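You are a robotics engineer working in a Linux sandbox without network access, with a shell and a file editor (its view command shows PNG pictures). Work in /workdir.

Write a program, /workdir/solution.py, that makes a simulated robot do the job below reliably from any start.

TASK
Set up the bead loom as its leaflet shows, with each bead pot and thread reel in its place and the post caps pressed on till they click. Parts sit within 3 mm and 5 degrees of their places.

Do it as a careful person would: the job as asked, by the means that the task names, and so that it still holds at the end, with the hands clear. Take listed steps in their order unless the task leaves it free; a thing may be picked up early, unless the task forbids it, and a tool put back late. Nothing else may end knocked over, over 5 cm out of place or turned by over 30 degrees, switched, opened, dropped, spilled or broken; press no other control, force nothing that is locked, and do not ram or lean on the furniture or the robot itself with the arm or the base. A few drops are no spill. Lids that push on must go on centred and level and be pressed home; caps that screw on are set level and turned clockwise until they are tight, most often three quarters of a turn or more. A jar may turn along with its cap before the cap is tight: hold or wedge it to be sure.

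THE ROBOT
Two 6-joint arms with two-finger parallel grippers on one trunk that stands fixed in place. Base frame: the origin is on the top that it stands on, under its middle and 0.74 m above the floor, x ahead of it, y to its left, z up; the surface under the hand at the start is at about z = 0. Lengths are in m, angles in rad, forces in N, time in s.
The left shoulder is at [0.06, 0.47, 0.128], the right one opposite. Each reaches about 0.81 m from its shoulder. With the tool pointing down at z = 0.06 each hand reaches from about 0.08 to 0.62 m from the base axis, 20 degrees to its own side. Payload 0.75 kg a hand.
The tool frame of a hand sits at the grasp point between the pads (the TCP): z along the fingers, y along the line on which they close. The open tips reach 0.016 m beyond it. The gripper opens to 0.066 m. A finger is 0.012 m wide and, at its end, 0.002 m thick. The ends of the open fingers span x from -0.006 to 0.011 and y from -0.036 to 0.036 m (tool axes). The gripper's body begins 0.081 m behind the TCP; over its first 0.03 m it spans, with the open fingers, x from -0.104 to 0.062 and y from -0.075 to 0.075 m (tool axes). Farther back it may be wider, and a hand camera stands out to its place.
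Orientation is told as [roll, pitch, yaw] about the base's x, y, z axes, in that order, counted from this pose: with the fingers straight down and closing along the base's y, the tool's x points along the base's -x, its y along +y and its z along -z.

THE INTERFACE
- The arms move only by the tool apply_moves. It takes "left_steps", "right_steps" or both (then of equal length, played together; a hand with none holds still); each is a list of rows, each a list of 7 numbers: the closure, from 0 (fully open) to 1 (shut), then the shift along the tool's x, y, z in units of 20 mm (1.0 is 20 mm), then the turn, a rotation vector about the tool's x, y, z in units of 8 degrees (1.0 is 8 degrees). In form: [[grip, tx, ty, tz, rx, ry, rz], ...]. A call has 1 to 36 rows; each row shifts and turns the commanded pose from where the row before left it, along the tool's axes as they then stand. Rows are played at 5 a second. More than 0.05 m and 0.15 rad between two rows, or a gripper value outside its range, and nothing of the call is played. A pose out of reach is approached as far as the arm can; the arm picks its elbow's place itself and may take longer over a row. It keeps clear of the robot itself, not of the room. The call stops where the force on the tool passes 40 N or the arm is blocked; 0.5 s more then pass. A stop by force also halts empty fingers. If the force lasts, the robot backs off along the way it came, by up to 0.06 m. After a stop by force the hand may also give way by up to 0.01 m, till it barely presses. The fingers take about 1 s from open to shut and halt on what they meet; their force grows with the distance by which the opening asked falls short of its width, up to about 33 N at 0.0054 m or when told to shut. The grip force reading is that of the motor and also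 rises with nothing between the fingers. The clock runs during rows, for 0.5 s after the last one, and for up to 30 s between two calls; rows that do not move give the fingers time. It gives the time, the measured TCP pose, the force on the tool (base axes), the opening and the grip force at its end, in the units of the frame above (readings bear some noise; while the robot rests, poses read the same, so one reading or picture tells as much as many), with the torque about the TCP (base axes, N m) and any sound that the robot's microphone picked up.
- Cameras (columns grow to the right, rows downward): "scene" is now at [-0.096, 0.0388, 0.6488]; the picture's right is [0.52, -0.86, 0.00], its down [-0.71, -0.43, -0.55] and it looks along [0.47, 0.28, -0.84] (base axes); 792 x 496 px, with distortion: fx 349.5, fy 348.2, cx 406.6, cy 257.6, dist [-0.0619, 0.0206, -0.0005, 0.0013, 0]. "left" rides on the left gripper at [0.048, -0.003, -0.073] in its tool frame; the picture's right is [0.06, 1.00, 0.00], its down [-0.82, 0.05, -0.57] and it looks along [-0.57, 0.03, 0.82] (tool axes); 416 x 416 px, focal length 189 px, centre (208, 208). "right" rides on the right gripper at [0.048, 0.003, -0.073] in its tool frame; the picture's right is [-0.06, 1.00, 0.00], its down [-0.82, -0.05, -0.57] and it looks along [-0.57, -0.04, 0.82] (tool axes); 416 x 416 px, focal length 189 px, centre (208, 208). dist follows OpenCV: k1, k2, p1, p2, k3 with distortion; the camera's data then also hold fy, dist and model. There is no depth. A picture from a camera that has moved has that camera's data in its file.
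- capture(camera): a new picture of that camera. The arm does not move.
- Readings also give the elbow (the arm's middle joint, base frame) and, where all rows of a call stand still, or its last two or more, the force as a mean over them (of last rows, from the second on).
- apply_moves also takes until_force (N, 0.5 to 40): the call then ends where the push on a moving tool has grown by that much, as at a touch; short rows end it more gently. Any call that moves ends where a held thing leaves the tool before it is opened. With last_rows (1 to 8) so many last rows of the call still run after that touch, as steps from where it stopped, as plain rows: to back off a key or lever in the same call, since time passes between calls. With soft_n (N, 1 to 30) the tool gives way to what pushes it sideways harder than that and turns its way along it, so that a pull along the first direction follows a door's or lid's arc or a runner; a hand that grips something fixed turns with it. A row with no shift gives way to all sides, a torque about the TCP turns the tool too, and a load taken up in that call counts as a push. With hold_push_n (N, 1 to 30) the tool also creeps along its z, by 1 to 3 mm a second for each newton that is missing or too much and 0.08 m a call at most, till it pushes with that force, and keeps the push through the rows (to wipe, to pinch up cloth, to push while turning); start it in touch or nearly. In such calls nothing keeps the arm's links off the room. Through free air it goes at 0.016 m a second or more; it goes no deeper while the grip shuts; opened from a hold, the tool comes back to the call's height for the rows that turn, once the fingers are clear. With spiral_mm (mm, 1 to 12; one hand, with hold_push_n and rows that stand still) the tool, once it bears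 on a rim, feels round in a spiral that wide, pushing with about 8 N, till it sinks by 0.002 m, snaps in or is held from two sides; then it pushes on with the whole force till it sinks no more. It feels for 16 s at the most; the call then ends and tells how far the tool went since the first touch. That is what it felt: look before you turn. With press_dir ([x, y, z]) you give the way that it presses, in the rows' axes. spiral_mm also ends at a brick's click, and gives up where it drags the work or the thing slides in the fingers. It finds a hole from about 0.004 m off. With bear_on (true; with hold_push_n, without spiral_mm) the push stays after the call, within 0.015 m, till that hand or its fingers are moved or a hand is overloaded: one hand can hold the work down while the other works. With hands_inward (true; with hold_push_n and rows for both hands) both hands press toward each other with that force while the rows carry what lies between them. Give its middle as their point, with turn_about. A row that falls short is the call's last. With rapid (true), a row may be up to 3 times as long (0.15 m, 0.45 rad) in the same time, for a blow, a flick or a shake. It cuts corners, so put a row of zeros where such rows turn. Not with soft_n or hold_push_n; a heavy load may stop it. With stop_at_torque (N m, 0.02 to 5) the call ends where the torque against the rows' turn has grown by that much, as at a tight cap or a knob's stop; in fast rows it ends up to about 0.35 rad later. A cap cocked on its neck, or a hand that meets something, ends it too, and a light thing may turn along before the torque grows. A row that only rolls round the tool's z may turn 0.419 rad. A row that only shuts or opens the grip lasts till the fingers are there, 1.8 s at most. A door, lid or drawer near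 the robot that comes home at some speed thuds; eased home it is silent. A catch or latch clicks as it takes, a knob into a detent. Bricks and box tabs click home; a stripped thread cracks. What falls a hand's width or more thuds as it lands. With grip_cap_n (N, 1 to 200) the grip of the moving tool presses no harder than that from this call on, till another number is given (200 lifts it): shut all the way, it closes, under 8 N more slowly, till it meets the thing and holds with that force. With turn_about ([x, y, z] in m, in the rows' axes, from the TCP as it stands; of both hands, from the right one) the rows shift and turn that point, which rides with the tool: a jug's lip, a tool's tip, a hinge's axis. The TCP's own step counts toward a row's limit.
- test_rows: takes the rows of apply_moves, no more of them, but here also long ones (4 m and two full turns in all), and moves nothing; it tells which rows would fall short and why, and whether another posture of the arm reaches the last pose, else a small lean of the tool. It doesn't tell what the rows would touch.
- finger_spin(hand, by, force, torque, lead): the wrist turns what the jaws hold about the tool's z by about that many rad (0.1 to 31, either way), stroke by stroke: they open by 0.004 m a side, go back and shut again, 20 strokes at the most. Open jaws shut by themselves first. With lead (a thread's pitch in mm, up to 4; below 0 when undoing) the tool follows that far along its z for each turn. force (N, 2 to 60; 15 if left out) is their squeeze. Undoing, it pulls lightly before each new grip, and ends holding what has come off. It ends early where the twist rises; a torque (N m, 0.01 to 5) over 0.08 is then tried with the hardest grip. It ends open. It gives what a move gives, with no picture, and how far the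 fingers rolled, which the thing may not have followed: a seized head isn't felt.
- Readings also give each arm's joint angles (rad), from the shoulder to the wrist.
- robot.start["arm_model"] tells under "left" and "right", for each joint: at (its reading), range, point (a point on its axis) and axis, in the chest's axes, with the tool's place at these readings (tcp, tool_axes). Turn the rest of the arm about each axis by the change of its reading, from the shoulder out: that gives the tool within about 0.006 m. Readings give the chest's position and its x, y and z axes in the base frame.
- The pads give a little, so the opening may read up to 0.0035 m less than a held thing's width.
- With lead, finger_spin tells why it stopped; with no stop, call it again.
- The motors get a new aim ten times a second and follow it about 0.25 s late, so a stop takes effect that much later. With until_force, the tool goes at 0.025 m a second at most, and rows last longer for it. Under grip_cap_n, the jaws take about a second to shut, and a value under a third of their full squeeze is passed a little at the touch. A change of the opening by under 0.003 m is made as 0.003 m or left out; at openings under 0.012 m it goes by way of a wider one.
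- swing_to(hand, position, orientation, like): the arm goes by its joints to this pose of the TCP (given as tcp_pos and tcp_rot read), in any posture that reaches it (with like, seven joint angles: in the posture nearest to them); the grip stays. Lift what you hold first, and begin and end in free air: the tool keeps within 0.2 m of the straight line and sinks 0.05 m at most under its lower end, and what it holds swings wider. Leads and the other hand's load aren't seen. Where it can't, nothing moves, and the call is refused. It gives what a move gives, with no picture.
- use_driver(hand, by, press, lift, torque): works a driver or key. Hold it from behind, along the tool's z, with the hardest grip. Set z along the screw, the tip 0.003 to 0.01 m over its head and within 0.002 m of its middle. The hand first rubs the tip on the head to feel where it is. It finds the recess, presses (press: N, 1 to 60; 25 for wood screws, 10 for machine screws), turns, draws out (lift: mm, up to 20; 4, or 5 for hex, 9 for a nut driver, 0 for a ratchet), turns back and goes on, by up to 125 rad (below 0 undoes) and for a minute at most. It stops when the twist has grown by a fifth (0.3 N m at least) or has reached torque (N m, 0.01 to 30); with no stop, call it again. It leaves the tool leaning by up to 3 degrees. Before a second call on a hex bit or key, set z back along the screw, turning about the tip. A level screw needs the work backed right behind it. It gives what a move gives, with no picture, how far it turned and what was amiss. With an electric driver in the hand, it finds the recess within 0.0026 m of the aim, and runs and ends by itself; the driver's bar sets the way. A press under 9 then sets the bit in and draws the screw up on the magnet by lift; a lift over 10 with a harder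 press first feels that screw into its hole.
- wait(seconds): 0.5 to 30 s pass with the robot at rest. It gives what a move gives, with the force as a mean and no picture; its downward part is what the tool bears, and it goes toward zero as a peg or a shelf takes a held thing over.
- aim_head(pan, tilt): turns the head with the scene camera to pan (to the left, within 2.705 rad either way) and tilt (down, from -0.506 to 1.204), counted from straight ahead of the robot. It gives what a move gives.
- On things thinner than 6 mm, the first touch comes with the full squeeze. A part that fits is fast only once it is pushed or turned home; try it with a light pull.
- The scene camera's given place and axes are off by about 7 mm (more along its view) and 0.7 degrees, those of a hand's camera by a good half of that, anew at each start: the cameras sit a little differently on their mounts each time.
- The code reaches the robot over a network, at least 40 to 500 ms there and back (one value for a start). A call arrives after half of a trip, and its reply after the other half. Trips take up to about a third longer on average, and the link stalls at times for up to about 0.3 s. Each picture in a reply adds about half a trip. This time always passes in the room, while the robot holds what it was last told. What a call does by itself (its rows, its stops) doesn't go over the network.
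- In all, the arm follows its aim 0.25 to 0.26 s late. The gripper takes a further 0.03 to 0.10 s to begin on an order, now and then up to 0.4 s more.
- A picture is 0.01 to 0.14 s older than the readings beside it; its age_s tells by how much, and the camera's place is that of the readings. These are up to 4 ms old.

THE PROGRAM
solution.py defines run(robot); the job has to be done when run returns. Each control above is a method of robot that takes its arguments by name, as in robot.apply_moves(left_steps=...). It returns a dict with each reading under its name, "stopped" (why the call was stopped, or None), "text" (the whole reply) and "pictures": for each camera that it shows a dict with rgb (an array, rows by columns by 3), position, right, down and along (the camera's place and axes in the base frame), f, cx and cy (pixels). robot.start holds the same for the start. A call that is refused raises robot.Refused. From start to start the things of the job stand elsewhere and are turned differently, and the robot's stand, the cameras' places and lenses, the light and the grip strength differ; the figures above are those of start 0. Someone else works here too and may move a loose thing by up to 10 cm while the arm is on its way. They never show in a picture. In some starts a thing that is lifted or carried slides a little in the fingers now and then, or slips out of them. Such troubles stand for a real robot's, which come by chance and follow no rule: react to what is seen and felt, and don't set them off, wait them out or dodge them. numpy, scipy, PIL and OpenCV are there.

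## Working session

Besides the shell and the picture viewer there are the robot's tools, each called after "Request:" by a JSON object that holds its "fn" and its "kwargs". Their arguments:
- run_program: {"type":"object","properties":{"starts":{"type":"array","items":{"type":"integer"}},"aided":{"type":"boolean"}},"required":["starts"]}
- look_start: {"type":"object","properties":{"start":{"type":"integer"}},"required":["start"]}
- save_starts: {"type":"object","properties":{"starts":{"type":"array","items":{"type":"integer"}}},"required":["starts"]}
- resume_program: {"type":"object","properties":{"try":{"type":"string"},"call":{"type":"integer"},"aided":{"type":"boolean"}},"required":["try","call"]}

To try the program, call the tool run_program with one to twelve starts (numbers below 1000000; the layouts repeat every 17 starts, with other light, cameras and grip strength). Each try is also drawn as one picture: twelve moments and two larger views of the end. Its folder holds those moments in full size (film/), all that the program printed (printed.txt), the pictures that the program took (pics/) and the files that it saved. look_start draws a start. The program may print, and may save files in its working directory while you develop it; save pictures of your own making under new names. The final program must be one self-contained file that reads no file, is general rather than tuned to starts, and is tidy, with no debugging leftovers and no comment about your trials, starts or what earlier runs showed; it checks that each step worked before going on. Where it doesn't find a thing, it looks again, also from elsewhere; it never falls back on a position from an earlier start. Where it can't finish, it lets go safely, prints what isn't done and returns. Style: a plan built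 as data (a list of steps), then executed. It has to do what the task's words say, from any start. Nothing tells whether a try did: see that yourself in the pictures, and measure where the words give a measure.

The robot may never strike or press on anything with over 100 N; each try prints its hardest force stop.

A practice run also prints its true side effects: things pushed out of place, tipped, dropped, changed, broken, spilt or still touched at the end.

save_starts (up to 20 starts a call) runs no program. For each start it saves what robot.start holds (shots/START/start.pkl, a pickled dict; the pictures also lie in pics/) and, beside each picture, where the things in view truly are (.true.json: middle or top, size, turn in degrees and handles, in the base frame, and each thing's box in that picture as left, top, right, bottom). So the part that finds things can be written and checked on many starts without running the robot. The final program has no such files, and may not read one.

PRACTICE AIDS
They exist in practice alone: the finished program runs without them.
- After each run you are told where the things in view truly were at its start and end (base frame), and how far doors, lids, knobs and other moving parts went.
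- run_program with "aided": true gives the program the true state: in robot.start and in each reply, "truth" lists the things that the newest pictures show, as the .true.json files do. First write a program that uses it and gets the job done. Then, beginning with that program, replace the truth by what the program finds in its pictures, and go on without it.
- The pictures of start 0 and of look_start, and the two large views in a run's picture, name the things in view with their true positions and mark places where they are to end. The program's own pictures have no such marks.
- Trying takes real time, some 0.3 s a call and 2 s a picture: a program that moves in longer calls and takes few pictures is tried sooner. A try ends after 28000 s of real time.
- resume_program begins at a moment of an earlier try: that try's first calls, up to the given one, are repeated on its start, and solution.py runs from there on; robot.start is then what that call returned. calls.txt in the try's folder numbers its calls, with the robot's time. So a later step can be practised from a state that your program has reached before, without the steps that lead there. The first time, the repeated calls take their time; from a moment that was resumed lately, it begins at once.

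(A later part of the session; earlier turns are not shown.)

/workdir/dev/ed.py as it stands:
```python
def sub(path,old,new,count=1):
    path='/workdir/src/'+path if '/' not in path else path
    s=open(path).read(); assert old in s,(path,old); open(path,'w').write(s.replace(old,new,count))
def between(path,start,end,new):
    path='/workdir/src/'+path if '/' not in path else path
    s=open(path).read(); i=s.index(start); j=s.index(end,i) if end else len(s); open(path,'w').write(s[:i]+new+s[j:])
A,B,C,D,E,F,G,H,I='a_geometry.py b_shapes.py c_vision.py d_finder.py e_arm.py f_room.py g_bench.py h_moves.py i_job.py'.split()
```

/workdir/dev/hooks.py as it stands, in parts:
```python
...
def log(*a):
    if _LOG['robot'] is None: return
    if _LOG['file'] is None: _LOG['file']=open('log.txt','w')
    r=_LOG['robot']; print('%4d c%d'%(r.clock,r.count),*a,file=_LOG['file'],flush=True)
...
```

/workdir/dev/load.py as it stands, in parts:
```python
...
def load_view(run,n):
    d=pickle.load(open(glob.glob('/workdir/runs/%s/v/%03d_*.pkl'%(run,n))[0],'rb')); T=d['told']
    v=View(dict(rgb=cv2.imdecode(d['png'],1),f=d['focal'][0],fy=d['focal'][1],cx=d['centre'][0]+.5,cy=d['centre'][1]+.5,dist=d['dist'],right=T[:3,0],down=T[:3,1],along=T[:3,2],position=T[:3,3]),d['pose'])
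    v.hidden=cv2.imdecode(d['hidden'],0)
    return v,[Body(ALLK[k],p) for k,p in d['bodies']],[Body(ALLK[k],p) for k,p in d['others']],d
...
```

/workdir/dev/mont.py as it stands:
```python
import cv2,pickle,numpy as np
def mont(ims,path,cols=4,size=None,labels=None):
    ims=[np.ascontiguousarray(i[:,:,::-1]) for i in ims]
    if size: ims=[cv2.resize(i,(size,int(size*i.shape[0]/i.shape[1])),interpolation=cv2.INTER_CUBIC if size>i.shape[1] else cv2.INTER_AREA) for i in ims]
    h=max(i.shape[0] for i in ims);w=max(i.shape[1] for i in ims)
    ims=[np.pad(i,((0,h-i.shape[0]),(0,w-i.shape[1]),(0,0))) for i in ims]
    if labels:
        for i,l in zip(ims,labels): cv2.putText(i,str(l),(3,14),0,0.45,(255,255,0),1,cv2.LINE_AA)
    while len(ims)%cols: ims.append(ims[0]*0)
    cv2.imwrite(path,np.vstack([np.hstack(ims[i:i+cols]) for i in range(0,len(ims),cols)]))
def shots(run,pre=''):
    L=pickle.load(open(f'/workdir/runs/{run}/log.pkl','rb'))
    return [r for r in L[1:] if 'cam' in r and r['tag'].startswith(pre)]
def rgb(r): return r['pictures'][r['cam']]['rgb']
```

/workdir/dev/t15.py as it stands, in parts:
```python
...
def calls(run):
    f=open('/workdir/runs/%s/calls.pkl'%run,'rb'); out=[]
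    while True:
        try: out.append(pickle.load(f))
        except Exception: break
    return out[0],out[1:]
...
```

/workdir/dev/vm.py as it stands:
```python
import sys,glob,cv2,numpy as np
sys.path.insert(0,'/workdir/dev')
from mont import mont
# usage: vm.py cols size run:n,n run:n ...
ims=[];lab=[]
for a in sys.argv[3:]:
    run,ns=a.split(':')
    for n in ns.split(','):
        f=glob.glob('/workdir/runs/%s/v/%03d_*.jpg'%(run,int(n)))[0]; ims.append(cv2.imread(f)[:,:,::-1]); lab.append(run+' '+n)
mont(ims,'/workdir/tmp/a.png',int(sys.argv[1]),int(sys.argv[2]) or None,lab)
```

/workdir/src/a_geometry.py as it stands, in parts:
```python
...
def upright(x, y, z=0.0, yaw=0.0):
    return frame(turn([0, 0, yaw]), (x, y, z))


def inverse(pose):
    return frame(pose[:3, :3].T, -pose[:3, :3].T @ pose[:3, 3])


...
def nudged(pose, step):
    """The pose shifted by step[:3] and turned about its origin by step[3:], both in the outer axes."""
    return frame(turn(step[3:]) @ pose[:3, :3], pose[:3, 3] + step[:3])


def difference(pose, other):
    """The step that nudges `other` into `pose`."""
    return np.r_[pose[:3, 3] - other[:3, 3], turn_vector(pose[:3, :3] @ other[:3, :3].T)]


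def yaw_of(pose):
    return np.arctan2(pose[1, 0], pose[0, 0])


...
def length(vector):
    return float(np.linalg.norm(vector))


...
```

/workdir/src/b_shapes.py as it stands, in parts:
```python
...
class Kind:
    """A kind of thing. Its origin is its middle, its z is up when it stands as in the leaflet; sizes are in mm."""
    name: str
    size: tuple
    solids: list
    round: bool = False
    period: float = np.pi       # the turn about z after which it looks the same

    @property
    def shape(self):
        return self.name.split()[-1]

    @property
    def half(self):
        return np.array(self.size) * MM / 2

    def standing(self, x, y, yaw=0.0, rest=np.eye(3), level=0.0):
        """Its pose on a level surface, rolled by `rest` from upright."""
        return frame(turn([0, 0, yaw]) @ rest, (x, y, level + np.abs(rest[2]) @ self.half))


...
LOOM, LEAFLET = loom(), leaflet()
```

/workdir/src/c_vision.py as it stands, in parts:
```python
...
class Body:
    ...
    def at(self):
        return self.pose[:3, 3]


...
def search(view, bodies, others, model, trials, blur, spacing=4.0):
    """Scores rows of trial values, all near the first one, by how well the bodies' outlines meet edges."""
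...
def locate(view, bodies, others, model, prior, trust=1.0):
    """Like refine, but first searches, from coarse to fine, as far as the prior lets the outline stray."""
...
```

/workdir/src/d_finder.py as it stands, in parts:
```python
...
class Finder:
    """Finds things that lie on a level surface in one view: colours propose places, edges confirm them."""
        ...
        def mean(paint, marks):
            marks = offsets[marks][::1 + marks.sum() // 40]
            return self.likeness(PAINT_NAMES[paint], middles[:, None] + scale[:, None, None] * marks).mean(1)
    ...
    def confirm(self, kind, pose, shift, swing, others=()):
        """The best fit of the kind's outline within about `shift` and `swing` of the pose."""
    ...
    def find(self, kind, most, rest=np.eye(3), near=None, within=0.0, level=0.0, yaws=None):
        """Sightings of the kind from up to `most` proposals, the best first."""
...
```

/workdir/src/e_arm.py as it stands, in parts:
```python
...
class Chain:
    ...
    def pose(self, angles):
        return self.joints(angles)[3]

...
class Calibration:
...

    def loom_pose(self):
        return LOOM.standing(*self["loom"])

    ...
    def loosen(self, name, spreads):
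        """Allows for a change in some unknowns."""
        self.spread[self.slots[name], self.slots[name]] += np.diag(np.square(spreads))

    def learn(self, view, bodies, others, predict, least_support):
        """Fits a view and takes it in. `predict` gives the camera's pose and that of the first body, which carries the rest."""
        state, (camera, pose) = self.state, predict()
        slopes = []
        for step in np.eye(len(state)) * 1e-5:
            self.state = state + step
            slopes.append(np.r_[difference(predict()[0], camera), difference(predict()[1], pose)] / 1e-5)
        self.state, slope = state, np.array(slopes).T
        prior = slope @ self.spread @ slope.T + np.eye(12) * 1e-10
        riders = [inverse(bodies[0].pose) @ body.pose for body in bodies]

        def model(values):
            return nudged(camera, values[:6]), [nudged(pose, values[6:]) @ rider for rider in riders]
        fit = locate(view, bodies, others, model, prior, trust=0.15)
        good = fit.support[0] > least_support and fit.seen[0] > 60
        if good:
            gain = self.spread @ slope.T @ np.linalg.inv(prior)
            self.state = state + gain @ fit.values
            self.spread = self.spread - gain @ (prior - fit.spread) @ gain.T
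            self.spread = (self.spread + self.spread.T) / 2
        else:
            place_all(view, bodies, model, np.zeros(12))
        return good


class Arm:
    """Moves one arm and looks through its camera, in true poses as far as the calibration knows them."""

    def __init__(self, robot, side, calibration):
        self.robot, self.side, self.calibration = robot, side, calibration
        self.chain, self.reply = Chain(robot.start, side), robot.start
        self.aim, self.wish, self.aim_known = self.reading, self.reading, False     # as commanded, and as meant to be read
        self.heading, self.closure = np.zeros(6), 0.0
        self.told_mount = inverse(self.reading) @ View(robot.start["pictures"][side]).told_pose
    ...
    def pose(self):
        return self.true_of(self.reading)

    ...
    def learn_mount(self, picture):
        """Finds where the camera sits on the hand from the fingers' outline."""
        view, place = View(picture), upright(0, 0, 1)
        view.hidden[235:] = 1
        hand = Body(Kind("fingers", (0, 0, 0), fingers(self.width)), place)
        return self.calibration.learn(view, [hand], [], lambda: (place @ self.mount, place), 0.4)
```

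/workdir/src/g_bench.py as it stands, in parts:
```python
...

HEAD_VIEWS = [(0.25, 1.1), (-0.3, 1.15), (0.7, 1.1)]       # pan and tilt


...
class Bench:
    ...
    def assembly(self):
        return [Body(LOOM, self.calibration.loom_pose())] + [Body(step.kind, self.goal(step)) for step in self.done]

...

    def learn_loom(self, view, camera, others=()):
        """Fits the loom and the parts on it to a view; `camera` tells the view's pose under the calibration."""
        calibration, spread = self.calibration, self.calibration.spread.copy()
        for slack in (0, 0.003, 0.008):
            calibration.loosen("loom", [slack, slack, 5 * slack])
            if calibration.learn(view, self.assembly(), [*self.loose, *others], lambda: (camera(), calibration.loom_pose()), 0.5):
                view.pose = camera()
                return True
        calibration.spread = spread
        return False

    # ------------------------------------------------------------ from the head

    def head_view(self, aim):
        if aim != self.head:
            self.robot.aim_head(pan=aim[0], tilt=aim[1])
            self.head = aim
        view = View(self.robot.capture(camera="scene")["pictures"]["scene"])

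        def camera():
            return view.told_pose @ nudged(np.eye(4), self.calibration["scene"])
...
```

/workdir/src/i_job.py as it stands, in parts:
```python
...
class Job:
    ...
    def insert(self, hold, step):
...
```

```bash
cd /workdir && grep -h -E "pressed|touched|let go cap|== cap" runs/013_start25/log.txt runs/013_start23/log.txt | cut -c1-200; echo; grep -E "SETBACK" runs/01[123]_*/log.txt | cut -c1-150; ls runs/013_start25
```

```text
 612 c363 == cap at -145, -46 mm RELAY to [415.0 25.0 8.0] right from [481.7 -136.3 8.0] axis x lean -24 roll 0.00 cost 0.5 1.1 3.6 cpu 74
 663 c381 == cap at -145, -46 mm final left from [416.0 25.8 8.0] axis x lean -12 roll 0.00 cost 0.2 0.8 0.0 cpu 81
 677 c388 == cap at -145, -46 mm final left from [415.5 23.6 8.0] axis x lean 12 roll 0.00 cost 0.3 0.8 0.0 cpu 82
 706 c407 touched [-0.2 0.7 5.0 | 0.0 0.3 -0.2] [-2.8, 3.7, -2.0] cap [0.216, 0.264, 0.09] yaw -91 z [0.082, 0.099]
 709 c409 let go cap [0.217, 0.263, 0.084] yaw -91 z [0.076, 0.092]
 717 c416 pressed 15 [-0.6 -1.0 1.0 | -0.5 -0.3 -0.1] [1.2, 2.0, 12.4] ['snap'] cap [0.217, 0.262, 0.083] yaw -92 z [0.075, 0.092]
 720 c419 == cap at -145, 46 mm RELAY to [415.0 25.0 8.0] right from [158.4 -93.5 8.0] axis x lean -24 roll 0.00 cost 0.6 1.1 3.6 cpu 95
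 770 c439 == cap at -145, 46 mm final left from [413.4 25.0 8.0] axis x lean 12 roll 0.00 cost 0.3 0.8 0.0 cpu 101
 802 c460 touched [0.0 0.7 7.6 | -0.3 -0.3 -0.2] [-0.8, 0.4, 0.6] cap [0.308, 0.262, 0.092] yaw -91 z [0.083, 0.102]
 805 c462 let go cap [0.304, 0.264, 0.089] yaw -98 z [0.071, 0.107]
 814 c469 pressed 15 [-0.5 -1.9 7.7 | -0.6 -0.3 0.1] [1.4, 0.6, 20.0] [] cap [0.305, 0.26, 0.086] yaw -90 z [0.073, 0.099]
 816 c470 pressed 22 [-0.9 -2.2 7.5 | -0.7 -0.4 0.1] [2.0, 0.5, 24.1] [] cap [0.305, 0.26, 0.086] yaw -90 z [0.072, 0.099]
 818 c471 pressed 30 [-1.0 -2.7 7.2 | -1.0 -0.6 0.2] [2.3, 0.6, 33.5] [] cap [0.305, 0.26, 0.086] yaw -90 z [0.072, 0.099]
 821 c474 == cap at 145, -46 mm final right from [331.3 -125.6 8.0] axis x lean -12 roll 0.00 cost 0.1 1.1 0.0 cpu 103
 849 c495 touched [-0.3 -1.1 6.7 | -0.1 0.3 -0.3] [-2.6, -5.2, -2.0] 
 860 c504 pressed 15 [0.1 1.7 5.4 | 1.0 -0.2 -0.2] [2.6, 0.2, 18.1] [] 
 862 c505 pressed 22 [0.7 2.4 4.6 | 1.8 -0.5 -0.2] [4.5, 2.6, 25.6] [] 
 864 c506 pressed 30 [1.8 4.4 4.3 | 3.0 -0.7 -0.3] [5.4, 4.2, 34.1] [] 
 867 c509 == cap at 145, 46 mm final right from [334.0 -214.8 8.0] axis y lean -12 roll 0.00 cost 2.9 1.2 0.0 cpu 104
 892 c529 touched [0.4 2.5 6.7 | 0.6 -0.4 -0.0] [-1.1, -2.0, 2.0] 
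 904 c538 pressed 15 [1.4 0.7 2.4 | 1.0 -0.7 -0.0] [-0.7, -2.0, 17.0] ['snap'] 
 757 c408 == cap at -145, -46 mm final right from [458.4 -176.4 8.0] axis x lean 12 roll 0.00 cost 0.2 0.9 0.0 cpu 72
 790 c428 touched [0.8 0.0 -0.5 | -0.0 -0.0 -0.0] [-0.6, -1.7, 0.7] cap [0.239, -0.069, 0.084] yaw 98 z [0.076, 0.093]
 793 c430 let go cap [0.239, -0.069, 0.084] yaw 98 z [0.076, 0.092]
 803 c437 pressed 15 [1.7 2.6 -0.2 | 1.0 -0.3 -0.2] [1.5, 2.0, 18.8] ['snap'] cap [0.24, -0.067, 0.083] yaw 98 z [0.074, 0.093]
 806 c440 == cap at -145, 46 mm final right from [428.7 59.3 8.0] axis y lean -36 roll 0.00 cost 0.8 3.0 0.0 cpu 74
 877 c477 == cap at -145, 46 mm final right from [339.7 -100.1 8.0] axis x lean 12 roll 0.00 cost 0.1 1.9 0.0 cpu 84
 929 c506 == cap at -145, 46 mm final right from [191.0 -199.5 8.0] axis x lean -24 roll 0.00 cost 0.5 1.8 0.0 cpu 87
 959 c526 touched [-2.3 -2.1 7.6 | -0.1 0.5 0.2] [-1.6, -2.6, -1.2] cap [0.146, -0.084, 0.091] yaw 98 z [0.083, 0.1]
 962 c528 let go cap [0.139, -0.09, 0.086] yaw 114 z [0.067, 0.105]
 972 c535 pressed 15 [1.8 5.1 5.7 | 2.1 -0.1 -0.6] [5.1, 6.8, 21.3] [] cap [0.135, -0.09, 0.091] yaw 110 z [0.081, 0.1]
 974 c536 pressed 22 [2.4 5.8 5.5 | 2.5 -0.1 -0.8] [5.4, 8.4, 26.1] [] cap [0.135, -0.089, 0.091] yaw 110 z [0.081, 0.1]
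 976 c537 pressed 30 [5.2 6.7 5.1 | 3.3 -0.3 -1.1] [8.1, 5.9, 33.2] [] cap [0.138, -0.088, 0.091] yaw 110 z [0.082, 0.1]
 978 c540 == cap at 145, -46 mm final left from [446.6 -17.8 8.0] axis x lean 24 roll 0.00 cost 0.9 1.1 0.0 cpu 89
1029 c563 touched [-0.6 -0.4 6.1 | -0.0 -0.0 -0.0] [-0.7, 0.5, -0.8] 
1042 c572 pressed 15 [0.4 -0.5 2.5 | -0.7 0.1 0.3] [2.1, 2.2, 15.4] ['snap'] 
1045 c575 == cap at 145, 46 mm RELAY to [340.0 0.0 8.0] right from [300.6 -254.0 8.0] axis x lean 12 roll 0.00 cost 2.1 0.2 4.2 cpu 91
1057 c580 == cap at 145, 46 mm RELAY to [340.0 -25.0 8.0] right from [297.9 -256.2 7.3] axis y lean 12 roll 0.00 cost 3.0 0.2 4.3 cpu 91
1066 c586 == cap at 145, 46 mm RELAY to [340.0 0.0 8.0] right from [298.5 -255.6 6.1] axis x lean 12 roll 0.00 cost 4.5 0.2 4.2 cpu 92
1095 c604 == cap at 145, 46 mm final left from [339.0 -2.5 8.0] axis x lean -12 roll 0.00 cost 0.1 1.6 0.0 cpu 92
1130 c625 touched [-1.5 -0.4 5.8 | -0.2 0.1 0.3] [-0.2, -0.5, -0.8] 
1143 c634 pressed 15 [0.7 -0.7 0.8 | -0.8 0.0 0.1] [1.2, 2.8, 11.4] ['snap'] 

runs/012_start13/log.txt: 584 c370 SETBACK no way was found to bring the roller to its place
runs/012_start13/log.txt: 722 c435 SETBACK the left arm stopped: stopped in row 5 (left hand): the arm was blocked (upper arm on something outside); t
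runs/012_start13/log.txt: 731 c441 SETBACK the cap is not where it was
runs/012_start13/log.txt: 740 c446 SETBACK the cap is not where it was
runs/012_start13/log.txt: 776 c468 SETBACK the left arm stopped: stopped in row 4 (left hand): the force on the tool passed its limit at 43 N (the rea
runs/012_start13/log.txt: 798 c482 SETBACK the left arm stopped: stopped in row 4 (left hand): the force on the tool passed its limit at 41 N (the rea
runs/012_start13/log.txt: 824 c500 SETBACK the left arm stopped: stopped in row 6 (left hand): the force on the tool passed its limit at 40 N (the rea
runs/012_start2/log.txt: 366 c169 SETBACK the left arm stopped: stopped in row 13 (left hand): the arm was blocked (upper arm on something outside); t
runs/012_start2/log.txt: 378 c174 SETBACK the left arm stopped: stopped in row 10 (left hand): the arm was blocked (upper arm on something outside); t
runs/012_start2/log.txt: 389 c179 SETBACK the left arm stopped: stopped in row 9 (left hand): the arm was blocked (upper arm on something outside); th
runs/012_start2/log.txt: 400 c184 SETBACK the left arm stopped: stopped in row 9 (left hand): the arm was blocked (upper arm on something outside); th
runs/012_start2/log.txt: 411 c189 SETBACK the left arm stopped: stopped in row 9 (left hand): the arm was blocked (upper arm on something outside); th
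runs/012_start2/log.txt: 423 c194 SETBACK the left arm stopped: stopped in row 9 (left hand): the arm was blocked (upper arm on something outside); th
runs/013_start18/log.txt:  60 c31 SETBACK no red pot is in sight
runs/013_start18/log.txt:  73 c37 SETBACK no red pot is in sight
runs/013_start18/log.txt:  85 c43 SETBACK no red pot is in sight
runs/013_start18/log.txt:  96 c49 SETBACK no red pot is in sight
runs/013_start18/log.txt: 107 c55 SETBACK no red pot is in sight
runs/013_start18/log.txt: 118 c61 SETBACK no red pot is in sight
runs/013_start19/log.txt: 250 c132 SETBACK the loom is not where it was
runs/013_start19/log.txt: 490 c277 SETBACK the post does not go home
runs/013_start19/log.txt: 563 c315 SETBACK the loom is not where it was
runs/013_start19/log.txt: 588 c329 SETBACK the loom is not where it was
runs/013_start19/log.txt: 936 c508 SETBACK the loom is not where it was
runs/013_start19/log.txt:1035 c571 SETBACK no cap is in sight
runs/013_start19/log.txt:1050 c580 SETBACK no cap is in sight
runs/013_start19/log.txt:1061 c586 SETBACK the cap is not where it was
runs/013_start19/log.txt:1075 c594 SETBACK the cap is not where it was
runs/013_start19/log.txt:1086 c602 SETBACK no cap is in sight
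runs/013_start19/log.txt:1093 c608 SETBACK no cap is in sight
runs/013_start21/log.txt: 399 c236 SETBACK the loom is not where it was
runs/013_start21/log.txt: 493 c292 SETBACK the fingers have not closed on the post as they should
runs/013_start21/log.txt: 511 c301 SETBACK no post is in sight
runs/013_start21/log.txt: 522 c307 SETBACK no post is in sight
runs/013_start21/log.txt: 533 c313 SETBACK no post is in sight
runs/013_start21/log.txt: 544 c319 SETBACK no post is in sight
runs/013_start21/log.txt: 554 c325 SETBACK no post is in sight
runs/013_start22/log.txt: 301 c173 SETBACK the left arm stopped: out of reach
runs/013_start22/log.txt: 322 c183 SETBACK the left arm stopped: out of reach
runs/013_start22/log.txt: 342 c193 SETBACK the left arm stopped: out of reach
runs/013_start22/log.txt: 363 c203 SETBACK the left arm stopped: out of reach
runs/013_start22/log.txt: 388 c213 SETBACK the left arm stopped: out of reach
runs/013_start22/log.txt: 417 c221 SETBACK the left arm stopped: stopped in row 2 (left hand): the arm was blocked (forearm on something outside); the
runs/013_start23/log.txt: 467 c255 SETBACK the loom is not where it was
runs/013_start23/log.txt: 486 c264 SETBACK the loom is not where it was
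runs/013_start23/log.txt: 510 c273 SETBACK the loom is not where it was
runs/013_start23/log.txt: 832 c457 SETBACK the loom is not where it was
runs/013_start23/log.txt: 847 c466 SETBACK the loom is not where it was
runs/013_start23/log.txt: 897 c490 SETBACK the loom is not where it was
runs/013_start23/log.txt: 908 c495 SETBACK the loom is not where it was
runs/013_start24/log.txt: 143 c78 SETBACK no blue pot is in sight
runs/013_start24/log.txt: 157 c86 SETBACK no blue pot is in sight
runs/013_start24/log.txt: 168 c92 SETBACK no blue pot is in sight
runs/013_start24/log.txt: 179 c98 SETBACK no blue pot is in sight
runs/013_start24/log.txt: 189 c104 SETBACK no blue pot is in sight
runs/013_start24/log.txt: 199 c110 SETBACK no blue pot is in sight
runs/013_start25/log.txt: 106 c53 SETBACK the white pot is not where it was
runs/013_start25/log.txt: 544 c324 SETBACK the loom is not where it was
runs/013_start25/log.txt: 584 c347 SETBACK the roller does not go home
runs/013_start25/log.txt: 672 c385 SETBACK the loom is not where it was
calls.pkl
calls.txt
film
film.png
log.txt
pics
printed.txt
solution.py
v
```

```bash
cd /workdir && cat dev/t15.py; cat > dev/t23.py <<'E'
exec(open('/workdir/dev/load.py').read())
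exec(open('/workdir/dev/t15.py').read().split("if __name__")[0])
for d in sorted(glob.glob('/workdir/runs/%s'%sys.argv[1])):
    run=os.path.basename(d)
    try: start,cs=calls(run)
    except Exception as e: print(run,e); continue
    last={};out=[]
    for i,c in enumerate(cs):
        r=c[2]
        for t in r.get('truth') or []:
            if 'loom' in t['name']:
                p=np.r_[t['centre'][:2],t['yaw']]
                if 'p' in last and length(p[:2]-last['p'][:2])>0.008: out.append('c%d t%.0f moved %s yaw %.0f'%(i+1,r['clock'],(p[:2]-last['p'][:2])*1000,p[2]-last['p'][2]))
                last['p']=p
    print(run,len(cs),out)
E
python3 dev/t23.py '01[0123]_*'
```

```text
import pickle,sys,numpy as np
def calls(run):
    f=open('/workdir/runs/%s/calls.pkl'%run,'rb'); out=[]
    while True:
        try: out.append(pickle.load(f))
        except Exception: break
    return out[0],out[1:]
if __name__=='__main__':
  for run in sys.argv[1:]:
    s,C=calls(run)
    for i,(name,k,r,aim) in enumerate(C):
        if r.get('stopped') and 'block' in r['stopped']:
            side='left' if 'left_steps' in k or k.get('hand')=='left' else 'right'
            print(run,i+1,side,r['stopped'][:90],np.round(r[side+'_joint angles'],3),np.round(r[side+'_elbow'],3),np.round(r[side+'_tcp_pos'],3),np.round(r[side+'_tcp_rot'],2))
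010_start12 62 []
010_start15 64 []
010_start9 1 []
011_start12 52 []
011_start15 56 ['c44 t82 moved [-7. 88.] yaw -1']
011_start9 282 []
012_start12 9 []
012_start13 500 []
012_start15 9 []
012_start2 194 ['c25 t70 moved [-18. -15.] yaw 0']
012_start9 9 []
013_start18 61 []
013_start19 608 []
013_start20 490 []
013_start21 325 []
013_start22 224 []
013_start23 641 []
013_start24 110 []
013_start25 544 []
```

```bash
cd /workdir && cat > dev/t24.py <<'E'
import glob,re,sys,numpy as np,collections
D=collections.defaultdict(list)
for f in sorted(glob.glob('/workdir/runs/%s/log.txt'%sys.argv[1])):
    kind=None
    for l in open(f):
        m=re.search(r'== (?:\w+ )?(\w+) at',l)
        if m: kind=m.group(1)
        m=re.search(r'(\d+)_check support ([\d.]+) off \[(.*?)\]',l)
        if m: D[kind].append(([float(m.group(2))]+[float(x) for x in m.group(3).replace('|','').split()],f.split('/')[-2]+':'+m.group(1)))
np.set_printoptions(precision=2,suppress=True,linewidth=200)
for k,v in D.items():
    a=np.array([x[0] for x in v]); print(k,len(a),'support pct',np.percentile(a[:,0],[0,10,50]),'mean',a[:,1:].mean(0),'sd',a[:,1:].std(0))
    for x,n in v:
        if x[0]<0.5 or np.abs(x[1:4]).max()>2.2 or np.abs(x[4:]).max()>3: print('    ',n,x)
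E
python3 dev/t24.py '013_*'; grep -h -E " home |entered" runs/013_start19/log.txt | cut -c1-110 | head -40
```

```text
pot 20 support pct [0.64 0.73 0.81] mean [ 0.15  0.07  0.07 -0.02  0.04  0.  ] sd [0.25 0.31 0.19 0.16 0.14 0.  ]
reel 12 support pct [0.78 0.88 0.91] mean [ 0.18 -0.02 -0.08 -0.06 -0.01  0.  ] sd [0.16 0.28 0.2  0.2  0.25 0.  ]
comb 11 support pct [0.75 0.79 0.84] mean [ 0.1  -0.13 -0.35 -0.21  0.18 -0.04] sd [0.27 0.14 0.17 0.22 0.38 0.16]
post 19 support pct [0.7  0.85 0.92] mean [ 0.02 -0.09 -0.31  0.05  0.17  0.02] sd [0.28 0.21 0.23 0.19 0.22 0.06]
roller 8 support pct [0.66 0.72 0.83] mean [-0.39  0.12  0.44  0.03  0.01  0.02] sd [0.4  0.31 0.17 0.07 0.15 0.18]
cap 30 support pct [0.03 0.23 0.71] mean [ 0.18  0.1   1.02 -0.08 -0.03 -0.01] sd [0.52 0.62 2.07 0.17 0.13 0.15]
     013_start19:120 [0.43, 0.0, -0.2, 0.1, 0.0, 0.0, 0.0]
     013_start19:122 [0.35, 0.1, -0.4, -0.0, 0.1, 0.0, -0.0]
     013_start19:143 [0.9, 0.2, 2.1, 3.5, -0.3, 0.0, 0.2]
     013_start20:104 [0.51, -0.3, 0.8, 3.7, -0.1, -0.0, 0.0]
     013_start20:120 [0.66, 1.3, 0.2, 3.9, -0.0, 0.2, -0.0]
     013_start23:129 [0.17, 0.7, -0.0, 3.6, 0.0, 0.0, -0.1]
     013_start23:131 [0.03, -0.1, -0.0, 4.1, 0.0, -0.0, 0.0]
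     013_start25:115 [0.19, -0.1, 2.0, 7.9, -0.3, 0.0, 0.0]
     013_start25:117 [0.23, -0.0, -0.3, 4.0, 0.0, -0.0, 0.0]
     013_start25:131 [0.72, -0.2, -0.9, 2.8, -0.4, -0.0, 0.1]
 110 c50 entered [-0.9 -0.2 0.0 | -0.1 0.2 -0.4] [1.2, -0.8, 3.2]
 111 c51 home [-0.8 -0.6 -0.9 | -0.2 0.3 -0.4] [0.2, -0.4, 7.5] []
 158 c74 entered [0.2 0.9 -1.1 | -0.1 0.2 0.1] [-0.1, -1.0, 7.1]
 159 c75 home [0.1 1.0 -1.3 | 0.1 0.2 -0.3] [3.1, 4.5, 14.4] []
 192 c97 entered [0.4 0.2 1.2 | 0.0 0.2 -0.2] [1.3, 1.9, 3.1]
 193 c98 home [0.4 0.2 1.1 | 0.1 0.3 -0.3] [2.6, 1.2, 8.7] []
 227 c120 entered [-0.6 0.8 25.9 | 0.2 -0.0 0.2] [0.8, -1.1, 9.1]
 233 c122 home [0.2 1.4 -0.3 | 1.0 -0.1 -0.1] [-0.9, -3.7, 0.3] []
 295 c159 entered [0.6 0.5 24.6 | -0.5 -0.1 -0.3] [1.0, -1.9, 2.3]
 302 c161 home [2.0 -2.2 -1.6 | -1.2 -0.6 -0.4] [-1.8, 2.1, 3.9] []
 337 c184 entered [0.2 0.5 6.1 | -0.4 -0.4 -0.0] [1.4, -1.5, 3.9]
 338 c185 home [0.5 0.1 -0.6 | -0.3 -0.3 -0.0] [1.4, -1.8, 11.3] []
 375 c207 entered [-0.4 -0.0 7.1 | -0.2 0.0 0.2] [2.6, -3.5, 2.3]
 377 c208 home [-0.3 0.0 1.4 | -0.5 -0.1 0.2] [1.1, -2.4, 3.0] []
 415 c230 entered [0.3 0.4 8.7 | -0.2 -0.2 -0.1] [-0.5, 1.2, 9.4]
 416 c231 home [-0.0 1.0 -0.9 | -0.1 -0.1 -0.3] [0.6, 0.2, 3.7] []
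 450 c253 entered [0.4 -0.7 7.6 | -0.0 0.1 -0.1] [2.2, -0.9, 1.7]
 452 c254 home [0.8 -0.8 -1.8 | 0.1 0.3 -0.1] [0.7, -0.4, 6.4] []
 488 c276 entered [0.5 -2.3 9.0 | -0.3 -0.2 0.0] [2.2, -5.7, 9.6]
 490 c277 home [1.3 -5.5 7.0 | -1.5 -0.4 0.0] [4.1, -10.8, 14.8] []
 523 c294 entered [0.7 0.2 7.3 | 0.2 0.0 0.1] [1.7, -5.1, 5.1]
 524 c295 home [1.1 0.0 -1.4 | -0.0 -0.1 0.0] [1.8, -4.8, 3.5] []
 650 c365 entered [-0.1 0.8 9.2 | 0.4 -0.1 -0.2] [0.8, 2.0, 6.1]
 651 c366 home [-0.2 1.0 2.4 | 0.5 -0.1 -0.1] [0.7, 2.6, 4.0] []
 690 c389 entered [-0.4 -0.8 20.8 | -0.4 -0.3 -0.1] [1.2, -0.5, 2.5]
 692 c390 home [-0.2 -1.1 1.2 | -0.8 -0.4 -0.0] [-1.0, 3.3, 13.3] []
 731 c413 entered [-1.3 -0.1 20.4 | 0.2 0.1 0.1] [2.2, 1.3, 3.7]
 733 c414 home [-1.0 1.0 0.8 | 0.3 0.2 -0.2] [2.2, 1.0, 3.9] []
 828 c456 home [1.4 -1.0 5.8 | -0.2 -0.2 0.2] [-0.8, 0.4, -0.3] []
 969 c526 home [0.4 0.1 0.6 | 0.2 -0.3 -0.2] [0.0, -0.2, 2.8] []
1019 c559 home [0.5 0.4 6.3 | -0.3 0.1 -0.2] [0.0, 0.0, 0.1] []
```

```bash
cd /workdir && cat > tmp/e1.py <<'E'
import sys; sys.path.insert(0,'dev')
from ed import *
between(E,"    def learn(self, view, bodies, others, predict, least_support):","class Arm:",'''    def learn(self, view, bodies, others, predict):
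        """Takes a view in, and tells how much of the bodies' outline it bears out.

        `predict` gives the camera's pose and that of the first body, which carries the rest."""
        state, (camera, pose) = self.state, predict()
        slopes = []
        for step in np.eye(len(state)) * 1e-5:
            self.state = state + step
            slopes.append(np.r_[difference(predict()[0], camera), difference(predict()[1], pose)] / 1e-5)
        slope = np.array(slopes).T
        prior = slope @ self.spread @ slope.T + np.eye(12) * 1e-10
        riders = [inverse(bodies[0].pose) @ body.pose for body in bodies]

        def model(values):
            return nudged(camera, values[:6]), [nudged(pose, values[6:]) @ rider for rider in riders]
        fit = locate(view, bodies, others, model, prior, trust=0.15)
        gain = self.spread @ slope.T @ np.linalg.inv(prior)
        spread = self.spread - gain @ (prior - fit.spread) @ gain.T
        self.belief = state + gain @ fit.values, (spread + spread.T) / 2
        return fit.support @ fit.seen / max(fit.seen.sum(), 100)


''')
sub(E,'''    def loom_pose(self):''','''    @property
    def belief(self):
        return self.state.copy(), self.spread.copy()

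    @belief.setter
    def belief(self, belief):
        self.state, self.spread = (part.copy() for part in belief)

    def loom_pose(self):''')
sub(E,'''        return self.calibration.learn(view, [hand], [], lambda: (place @ self.mount, place), 0.4)''','''        before = self.calibration.belief
        if self.calibration.learn(view, [hand], [], lambda: (place @ self.mount, place)) < 0.4:
            self.calibration.belief = before''')
between(G,"    def learn_loom(","    # ------------------------------------------------------------ from the head",'''    def learn_loom(self, view, camera, others=()):
        """Fits the loom and the parts on it to a view; `camera` tells the view's pose under the calibration."""
        calibration, before = self.calibration, self.calibration.belief
        fits = [(LEAST_SUPPORT, before)]
        for slack in (0, 0.003, 0.008):
            calibration.belief = before
            calibration.loosen("loom", [slack, slack, 5 * slack])
            support = calibration.learn(view, self.assembly(), [*self.loose, *others], lambda: (camera(), calibration.loom_pose()))
            fits.append((support - 8 * slack, calibration.belief))
            if support > 0.66:
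                break
        self.last_support = [round(fit[0], 2) for fit in fits[1:]]  #D
        support, calibration.belief = max(fits, key=lambda fit: fit[0])
        view.pose = camera()
        return support > LEAST_SUPPORT

''')
sub(G,"HEAD_VIEWS = [(0.25, 1.1), (-0.3, 1.15), (0.7, 1.1)]       # pan and tilt","HEAD_VIEWS = [(0.25, 1.1), (-0.3, 1.15), (0.7, 1.1)]       # pan and tilt\nLEAST_SUPPORT = 0.43        # the share of the loom's outline that a view has to bear out")
E
python3 tmp/e1.py; ls runs/013_start19/v | grep survey | tr '\n' ' '; grep -h survey runs/013_start19/log.txt runs/013_start24/log.txt | cut -c1-150 | head -30
```

```text
001_survey.jpg 001_survey.pkl 002_survey.jpg 002_survey.pkl 003_survey.jpg 003_survey.pkl 010_survey.jpg 010_survey.pkl 011_survey.jpg 011_survey.pkl 012_survey.jpg 012_survey.pkl 039_survey.jpg 039_survey.pkl 040_survey.jpg 040_survey.pkl 041_survey.jpg 041_survey.pkl 076_survey.jpg 076_survey.pkl 077_survey.jpg 077_survey.pkl 078_survey.jpg 078_survey.pkl 087_survey.jpg 087_survey.pkl 088_survey.jpg 088_survey.pkl 089_survey.jpg 089_survey.pkl 092_survey.jpg 092_survey.pkl 093_survey.jpg 093_survey.pkl 094_survey.jpg 094_survey.pkl 129_survey.jpg 129_survey.pkl 130_survey.jpg 130_survey.pkl 131_survey.jpg 131_survey.pkl 146_survey.jpg 146_survey.pkl 147_survey.jpg 147_survey.pkl 148_survey.jpg 148_survey.pkl 149_survey.jpg 149_survey.pkl 150_survey.jpg 150_survey.pkl 152_survey.jpg 152_survey.pkl 153_survey.jpg 153_survey.pkl 155_survey.jpg 155_survey.pkl 156_survey.jpg 156_survey.pkl 157_survey.jpg 157_survey.pkl 158_survey.jpg 158_survey.pkl 159_survey.jpg 159_survey.pkl 160_survey.jpg 160_survey.pkl    8 c6 001_survey missing ['cap'] leaflets 2 merits post:0.74 comb:0.73 reel:0.70 comb:0.60 cpu 8
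  17 c8 002_survey missing ['cap'] leaflets 2 merits post:0.74 comb:0.73 reel:0.70 comb:0.60 cpu 8
  19 c10 003_survey missing ['cap'] leaflets 2 merits post:0.74 comb:0.73 reel:0.70 comb:0.60 cpu 9
  67 c27 010_survey missing ['cap'] leaflets 2 merits post:0.73 comb:0.72 reel:0.71 comb:0.62 cpu 16
  74 c29 011_survey missing ['cap'] leaflets 2 merits post:0.73 comb:0.72 reel:0.71 comb:0.62 cpu 17
  77 c31 012_survey missing ['cap'] leaflets 2 merits post:0.73 comb:0.72 reel:0.71 comb:0.62 cpu 17
 257 c136 039_survey missing ['cap'] leaflets 2 merits post:0.73 comb:0.70 reel:0.69 comb:0.62 cpu 28
 263 c138 040_survey missing ['cap'] leaflets 2 merits post:0.73 comb:0.70 reel:0.69 comb:0.62 cpu 29
 265 c140 041_survey missing ['cap'] leaflets 2 merits post:0.73 comb:0.70 reel:0.69 comb:0.62 cpu 29
 500 c281 076_survey missing ['cap'] leaflets 2 merits cap:0.89 cap:0.89 roller:0.88 post:0.76 cpu 46
 505 c283 077_survey missing ['cap'] leaflets 2 merits cap:0.89 cap:0.89 roller:0.88 post:0.76 cpu 47
 507 c285 078_survey missing ['cap'] leaflets 2 merits cap:0.89 cap:0.89 roller:0.88 post:0.76 cpu 47
 571 c319 087_survey missing ['cap'] leaflets 2 merits roller:0.91 cap:0.90 cap:0.88 roller:0.86 cpu 52
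 575 c321 088_survey missing ['cap'] leaflets 2 merits roller:0.91 cap:0.90 cap:0.88 roller:0.86 cpu 53
 578 c323 089_survey missing ['cap'] leaflets 2 merits roller:0.91 cap:0.90 cap:0.88 roller:0.86 cpu 53
 596 c333 092_survey missing ['cap'] leaflets 2 merits roller:0.90 cap:0.89 roller:0.87 cap:0.87 cpu 56
 600 c335 093_survey missing ['cap'] leaflets 2 merits roller:0.90 cap:0.89 roller:0.87 cap:0.87 cpu 57
 603 c337 094_survey missing ['cap'] leaflets 2 merits roller:0.90 cap:0.89 roller:0.87 cap:0.87 cpu 57
 950 c513 129_survey missing ['cap'] leaflets 2 merits cap:0.89 cpu 104
 952 c515 130_survey missing ['cap'] leaflets 2 merits cap:0.89 cpu 105
 955 c517 131_survey missing ['cap'] leaflets 2 merits cap:0.89 cpu 105
1044 c576 146_survey missing ['cap'] leaflets 2 merits  cpu 108
1047 c578 147_survey missing ['cap'] leaflets 2 merits  cpu 109
1050 c580 148_survey missing ['cap'] leaflets 2 merits  cpu 110
1052 c582 149_survey missing ['cap'] leaflets 2 merits  cpu 110
1055 c584 150_survey missing [] leaflets 2 merits cap:0.89 cpu 111
1069 c590 152_survey missing ['cap'] leaflets 2 merits  cpu 112
1071 c592 153_survey missing [] leaflets 2 merits cap:0.89 cpu 112
1080 c598 155_survey missing ['cap'] leaflets 2 merits  cpu 113
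1083 c600 156_survey missing ['cap'] leaflets 2 merits  cpu 114
```

```bash
cd /workdir && python3 dev/vm.py 2 800 013_start19:1,2 013_start24:1,2
```

```text
(no output)
```

View /workdir/tmp/a.png

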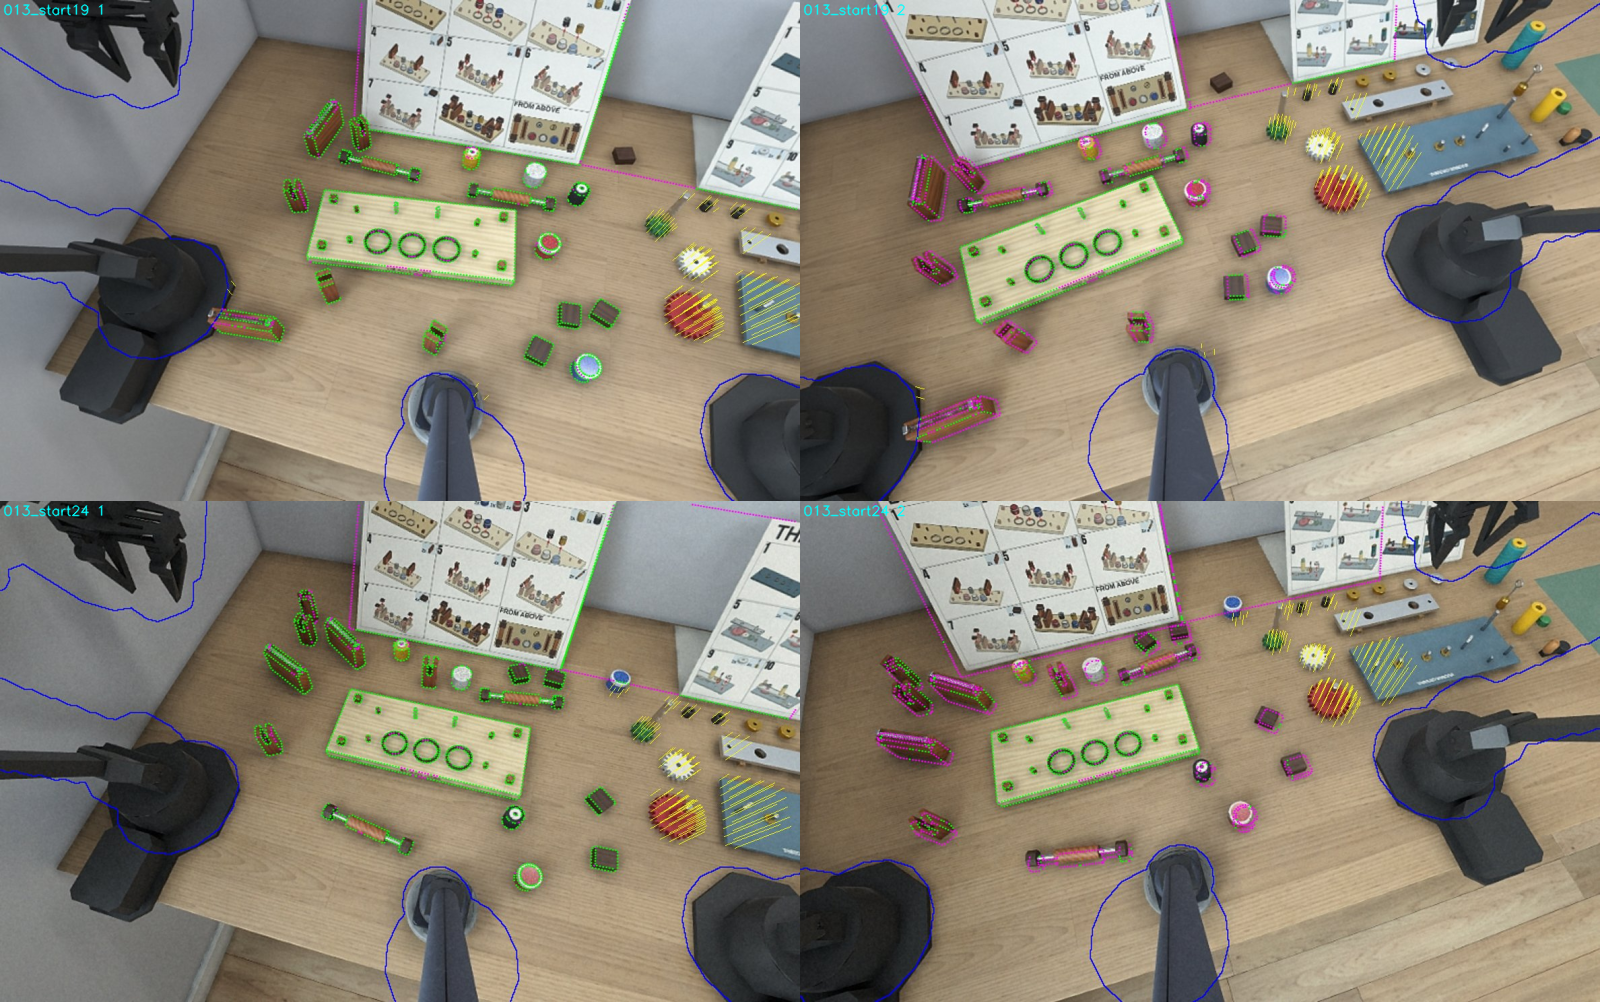

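```bash
cd /workdir && cat > dev/t25.py <<'E'
exec(open('/workdir/dev/load.py').read())
ims=[]
for d in sorted(glob.glob('/workdir/runs/013_*'))+sorted(glob.glob('/workdir/runs/012_start[12]*')):
    run=os.path.basename(d)
    try: v,bs,os_,dd=load_view(run,1)
    except Exception: continue
    t=time.process_time()
    f=Finder(v,bs[:1]); out=[]
    for rough in f.find(LEAFLET,5,yaws=[-0.15,0,0.15]):
        if rough.support<0.15: continue
        c=[f.confirm(LEAFLET,rough.pose@upright(0,a),0.06,0.05) for a in(-0.2,-0.1,0,0.1,0.2)]
        b=max(c,key=lambda s:s.support)
        out.append('%.2f@%s -> %.2f/%.2f@%s yaw %.2f'%(rough.support,np.round(rough.at[:2],3),b.support,b.colour,np.round(b.at[:2],3),yaw_of(b.pose)))
    print(run,'%.1f'%(time.process_time()-t),'; '.join(out))
E
python3 dev/t25.py
```

```text
013_start18 0.8 0.60@[0.58 0.16] -> 0.60/0.56@[0.58 0.16] yaw 0.01; 0.60@[0.58 0.16] -> 0.60/0.56@[0.58 0.16] yaw 0.01; 0.30@[ 0.59 -0.49] -> 0.44/0.57@[ 0.59 -0.53] yaw 0.00; 0.19@[ 0.59 -0.27] -> 0.44/0.57@[ 0.59 -0.53] yaw 0.00
013_start19 0.8 0.65@[0.57 0.06] -> 0.65/0.58@[0.57 0.06] yaw 0.03; 0.65@[0.57 0.06] -> 0.65/0.58@[0.57 0.06] yaw 0.03; 0.38@[ 0.58 -0.38] -> 0.45/0.45@[ 0.58 -0.6 ] yaw -0.00; 0.35@[0.57 0.2 ] -> 0.65/0.58@[0.57 0.06] yaw 0.03; 0.25@[ 0.58 -0.15] -> 0.65/0.58@[0.57 0.06] yaw 0.03
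013_start20 0.7 0.45@[ 0.59 -0.49] -> 0.45/0.61@[ 0.59 -0.49] yaw 0.01; 0.32@[0.59 0.17] -> 0.32/0.55@[0.59 0.17] yaw 0.01; 0.26@[0.59 0.27] -> 0.33/0.54@[0.59 0.17] yaw 0.01; 0.24@[0.59 0.47] -> 0.26/0.53@[0.59 0.27] yaw 0.01
013_start21 0.8 0.58@[0.58 0.12] -> 0.58/0.52@[0.58 0.12] yaw -0.03; 0.23@[ 0.58 -0.5 ] -> 0.43/0.49@[ 0.58 -0.6 ] yaw -0.00; 0.22@[ 0.58 -0.33] -> 0.43/0.49@[ 0.58 -0.6 ] yaw -0.00; 0.22@[ 0.58 -0.33] -> 0.43/0.49@[ 0.58 -0.6 ] yaw -0.00; 0.16@[ 0.67 -0.08] -> 0.32/0.49@[0.68 0.1 ] yaw -0.03
013_start22 0.8 0.47@[0.59 0.1 ] -> 0.47/0.69@[0.59 0.1 ] yaw 0.02; 0.43@[ 0.6  -0.48] -> 0.62/0.50@[ 0.6  -0.57] yaw 0.00; 0.34@[0.59 0.15] -> 0.47/0.69@[0.59 0.1 ] yaw 0.02; 0.30@[0.59 0.04] -> 0.47/0.69@[0.59 0.1 ] yaw 0.02; 0.30@[ 0.6  -0.34] -> 0.62/0.50@[ 0.6  -0.57] yaw 0.00
013_start23 0.9 0.45@[0.58 0.07] -> 0.45/0.66@[0.58 0.07] yaw 0.00; 0.27@[0.58 0.2 ] -> 0.45/0.66@[0.58 0.07] yaw 0.00; 0.23@[ 0.58 -0.38] -> 0.45/0.52@[ 0.59 -0.58] yaw 0.01; 0.23@[ 0.58 -0.38] -> 0.45/0.52@[ 0.59 -0.58] yaw 0.01; 0.23@[ 0.58 -0.06] -> 0.45/0.66@[0.58 0.07] yaw 0.00
013_start24 0.8 0.64@[0.58 0.08] -> 0.63/0.64@[0.58 0.08] yaw -0.01; 0.64@[0.58 0.08] -> 0.63/0.64@[0.58 0.08] yaw -0.01; 0.33@[ 0.58 -0.36] -> 0.43/0.48@[ 0.57 -0.59] yaw -0.00; 0.33@[ 0.58 -0.36] -> 0.43/0.48@[ 0.57 -0.59] yaw -0.00; 0.24@[ 0.58 -0.13] -> 0.63/0.64@[0.58 0.08] yaw -0.01
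013_start25 0.7 0.56@[0.59 0.14] -> 0.61/0.62@[0.59 0.15] yaw 0.01; 0.34@[0.59 0.08] -> 0.61/0.62@[0.59 0.15] yaw 0.01; 0.30@[ 0.59 -0.48] -> 0.44/0.58@[ 0.59 -0.53] yaw 0.01; 0.16@[ 0.59 -0.2 ] -> 0.30/0.65@[ 0.59 -0.48] yaw 0.00
012_start12 0.7 0.35@[0.59 0.14] -> 0.35/0.64@[0.59 0.14] yaw 0.00; 0.35@[0.59 0.14] -> 0.35/0.64@[0.59 0.14] yaw 0.00; 0.32@[ 0.6 -0.5] -> 0.42/0.58@[ 0.6  -0.53] yaw 0.00; 0.22@[0.59 0.28] -> 0.35/0.64@[0.59 0.14] yaw 0.00
012_start13 0.8 0.46@[0.56 0.12] -> 0.46/0.70@[0.56 0.12] yaw 0.03; 0.32@[0.56 0.14] -> 0.46/0.70@[0.56 0.12] yaw 0.03; 0.31@[ 0.59 -0.51] -> 0.45/0.53@[ 0.59 -0.54] yaw 0.01; 0.29@[0.56 0.26] -> 0.46/0.70@[0.56 0.12] yaw 0.03; 0.18@[ 0.58 -0.31] -> 0.45/0.53@[ 0.59 -0.54] yaw 0.01
012_start15 0.8 0.42@[0.6  0.13] -> 0.41/0.67@[0.6  0.13] yaw 0.04; 0.42@[0.6  0.13] -> 0.42/0.67@[0.6  0.13] yaw 0.04; 0.33@[ 0.6  -0.51] -> 0.44/0.58@[ 0.6  -0.53] yaw 0.01; 0.30@[0.6  0.29] -> 0.40/0.68@[0.6  0.14] yaw 0.04; 0.22@[0.61 0.02] -> 0.42/0.67@[0.6  0.13] yaw 0.04
012_start2 0.7 0.47@[0.57 0.09] -> 0.47/0.66@[0.57 0.09] yaw 0.06; 0.30@[0.57 0.14] -> 0.47/0.66@[0.57 0.09] yaw 0.06; 0.31@[ 0.6  -0.53] -> 0.46/0.58@[ 0.6  -0.57] yaw 0.02; 0.25@[0.58 0.02] -> 0.47/0.66@[0.57 0.09] yaw 0.06
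```

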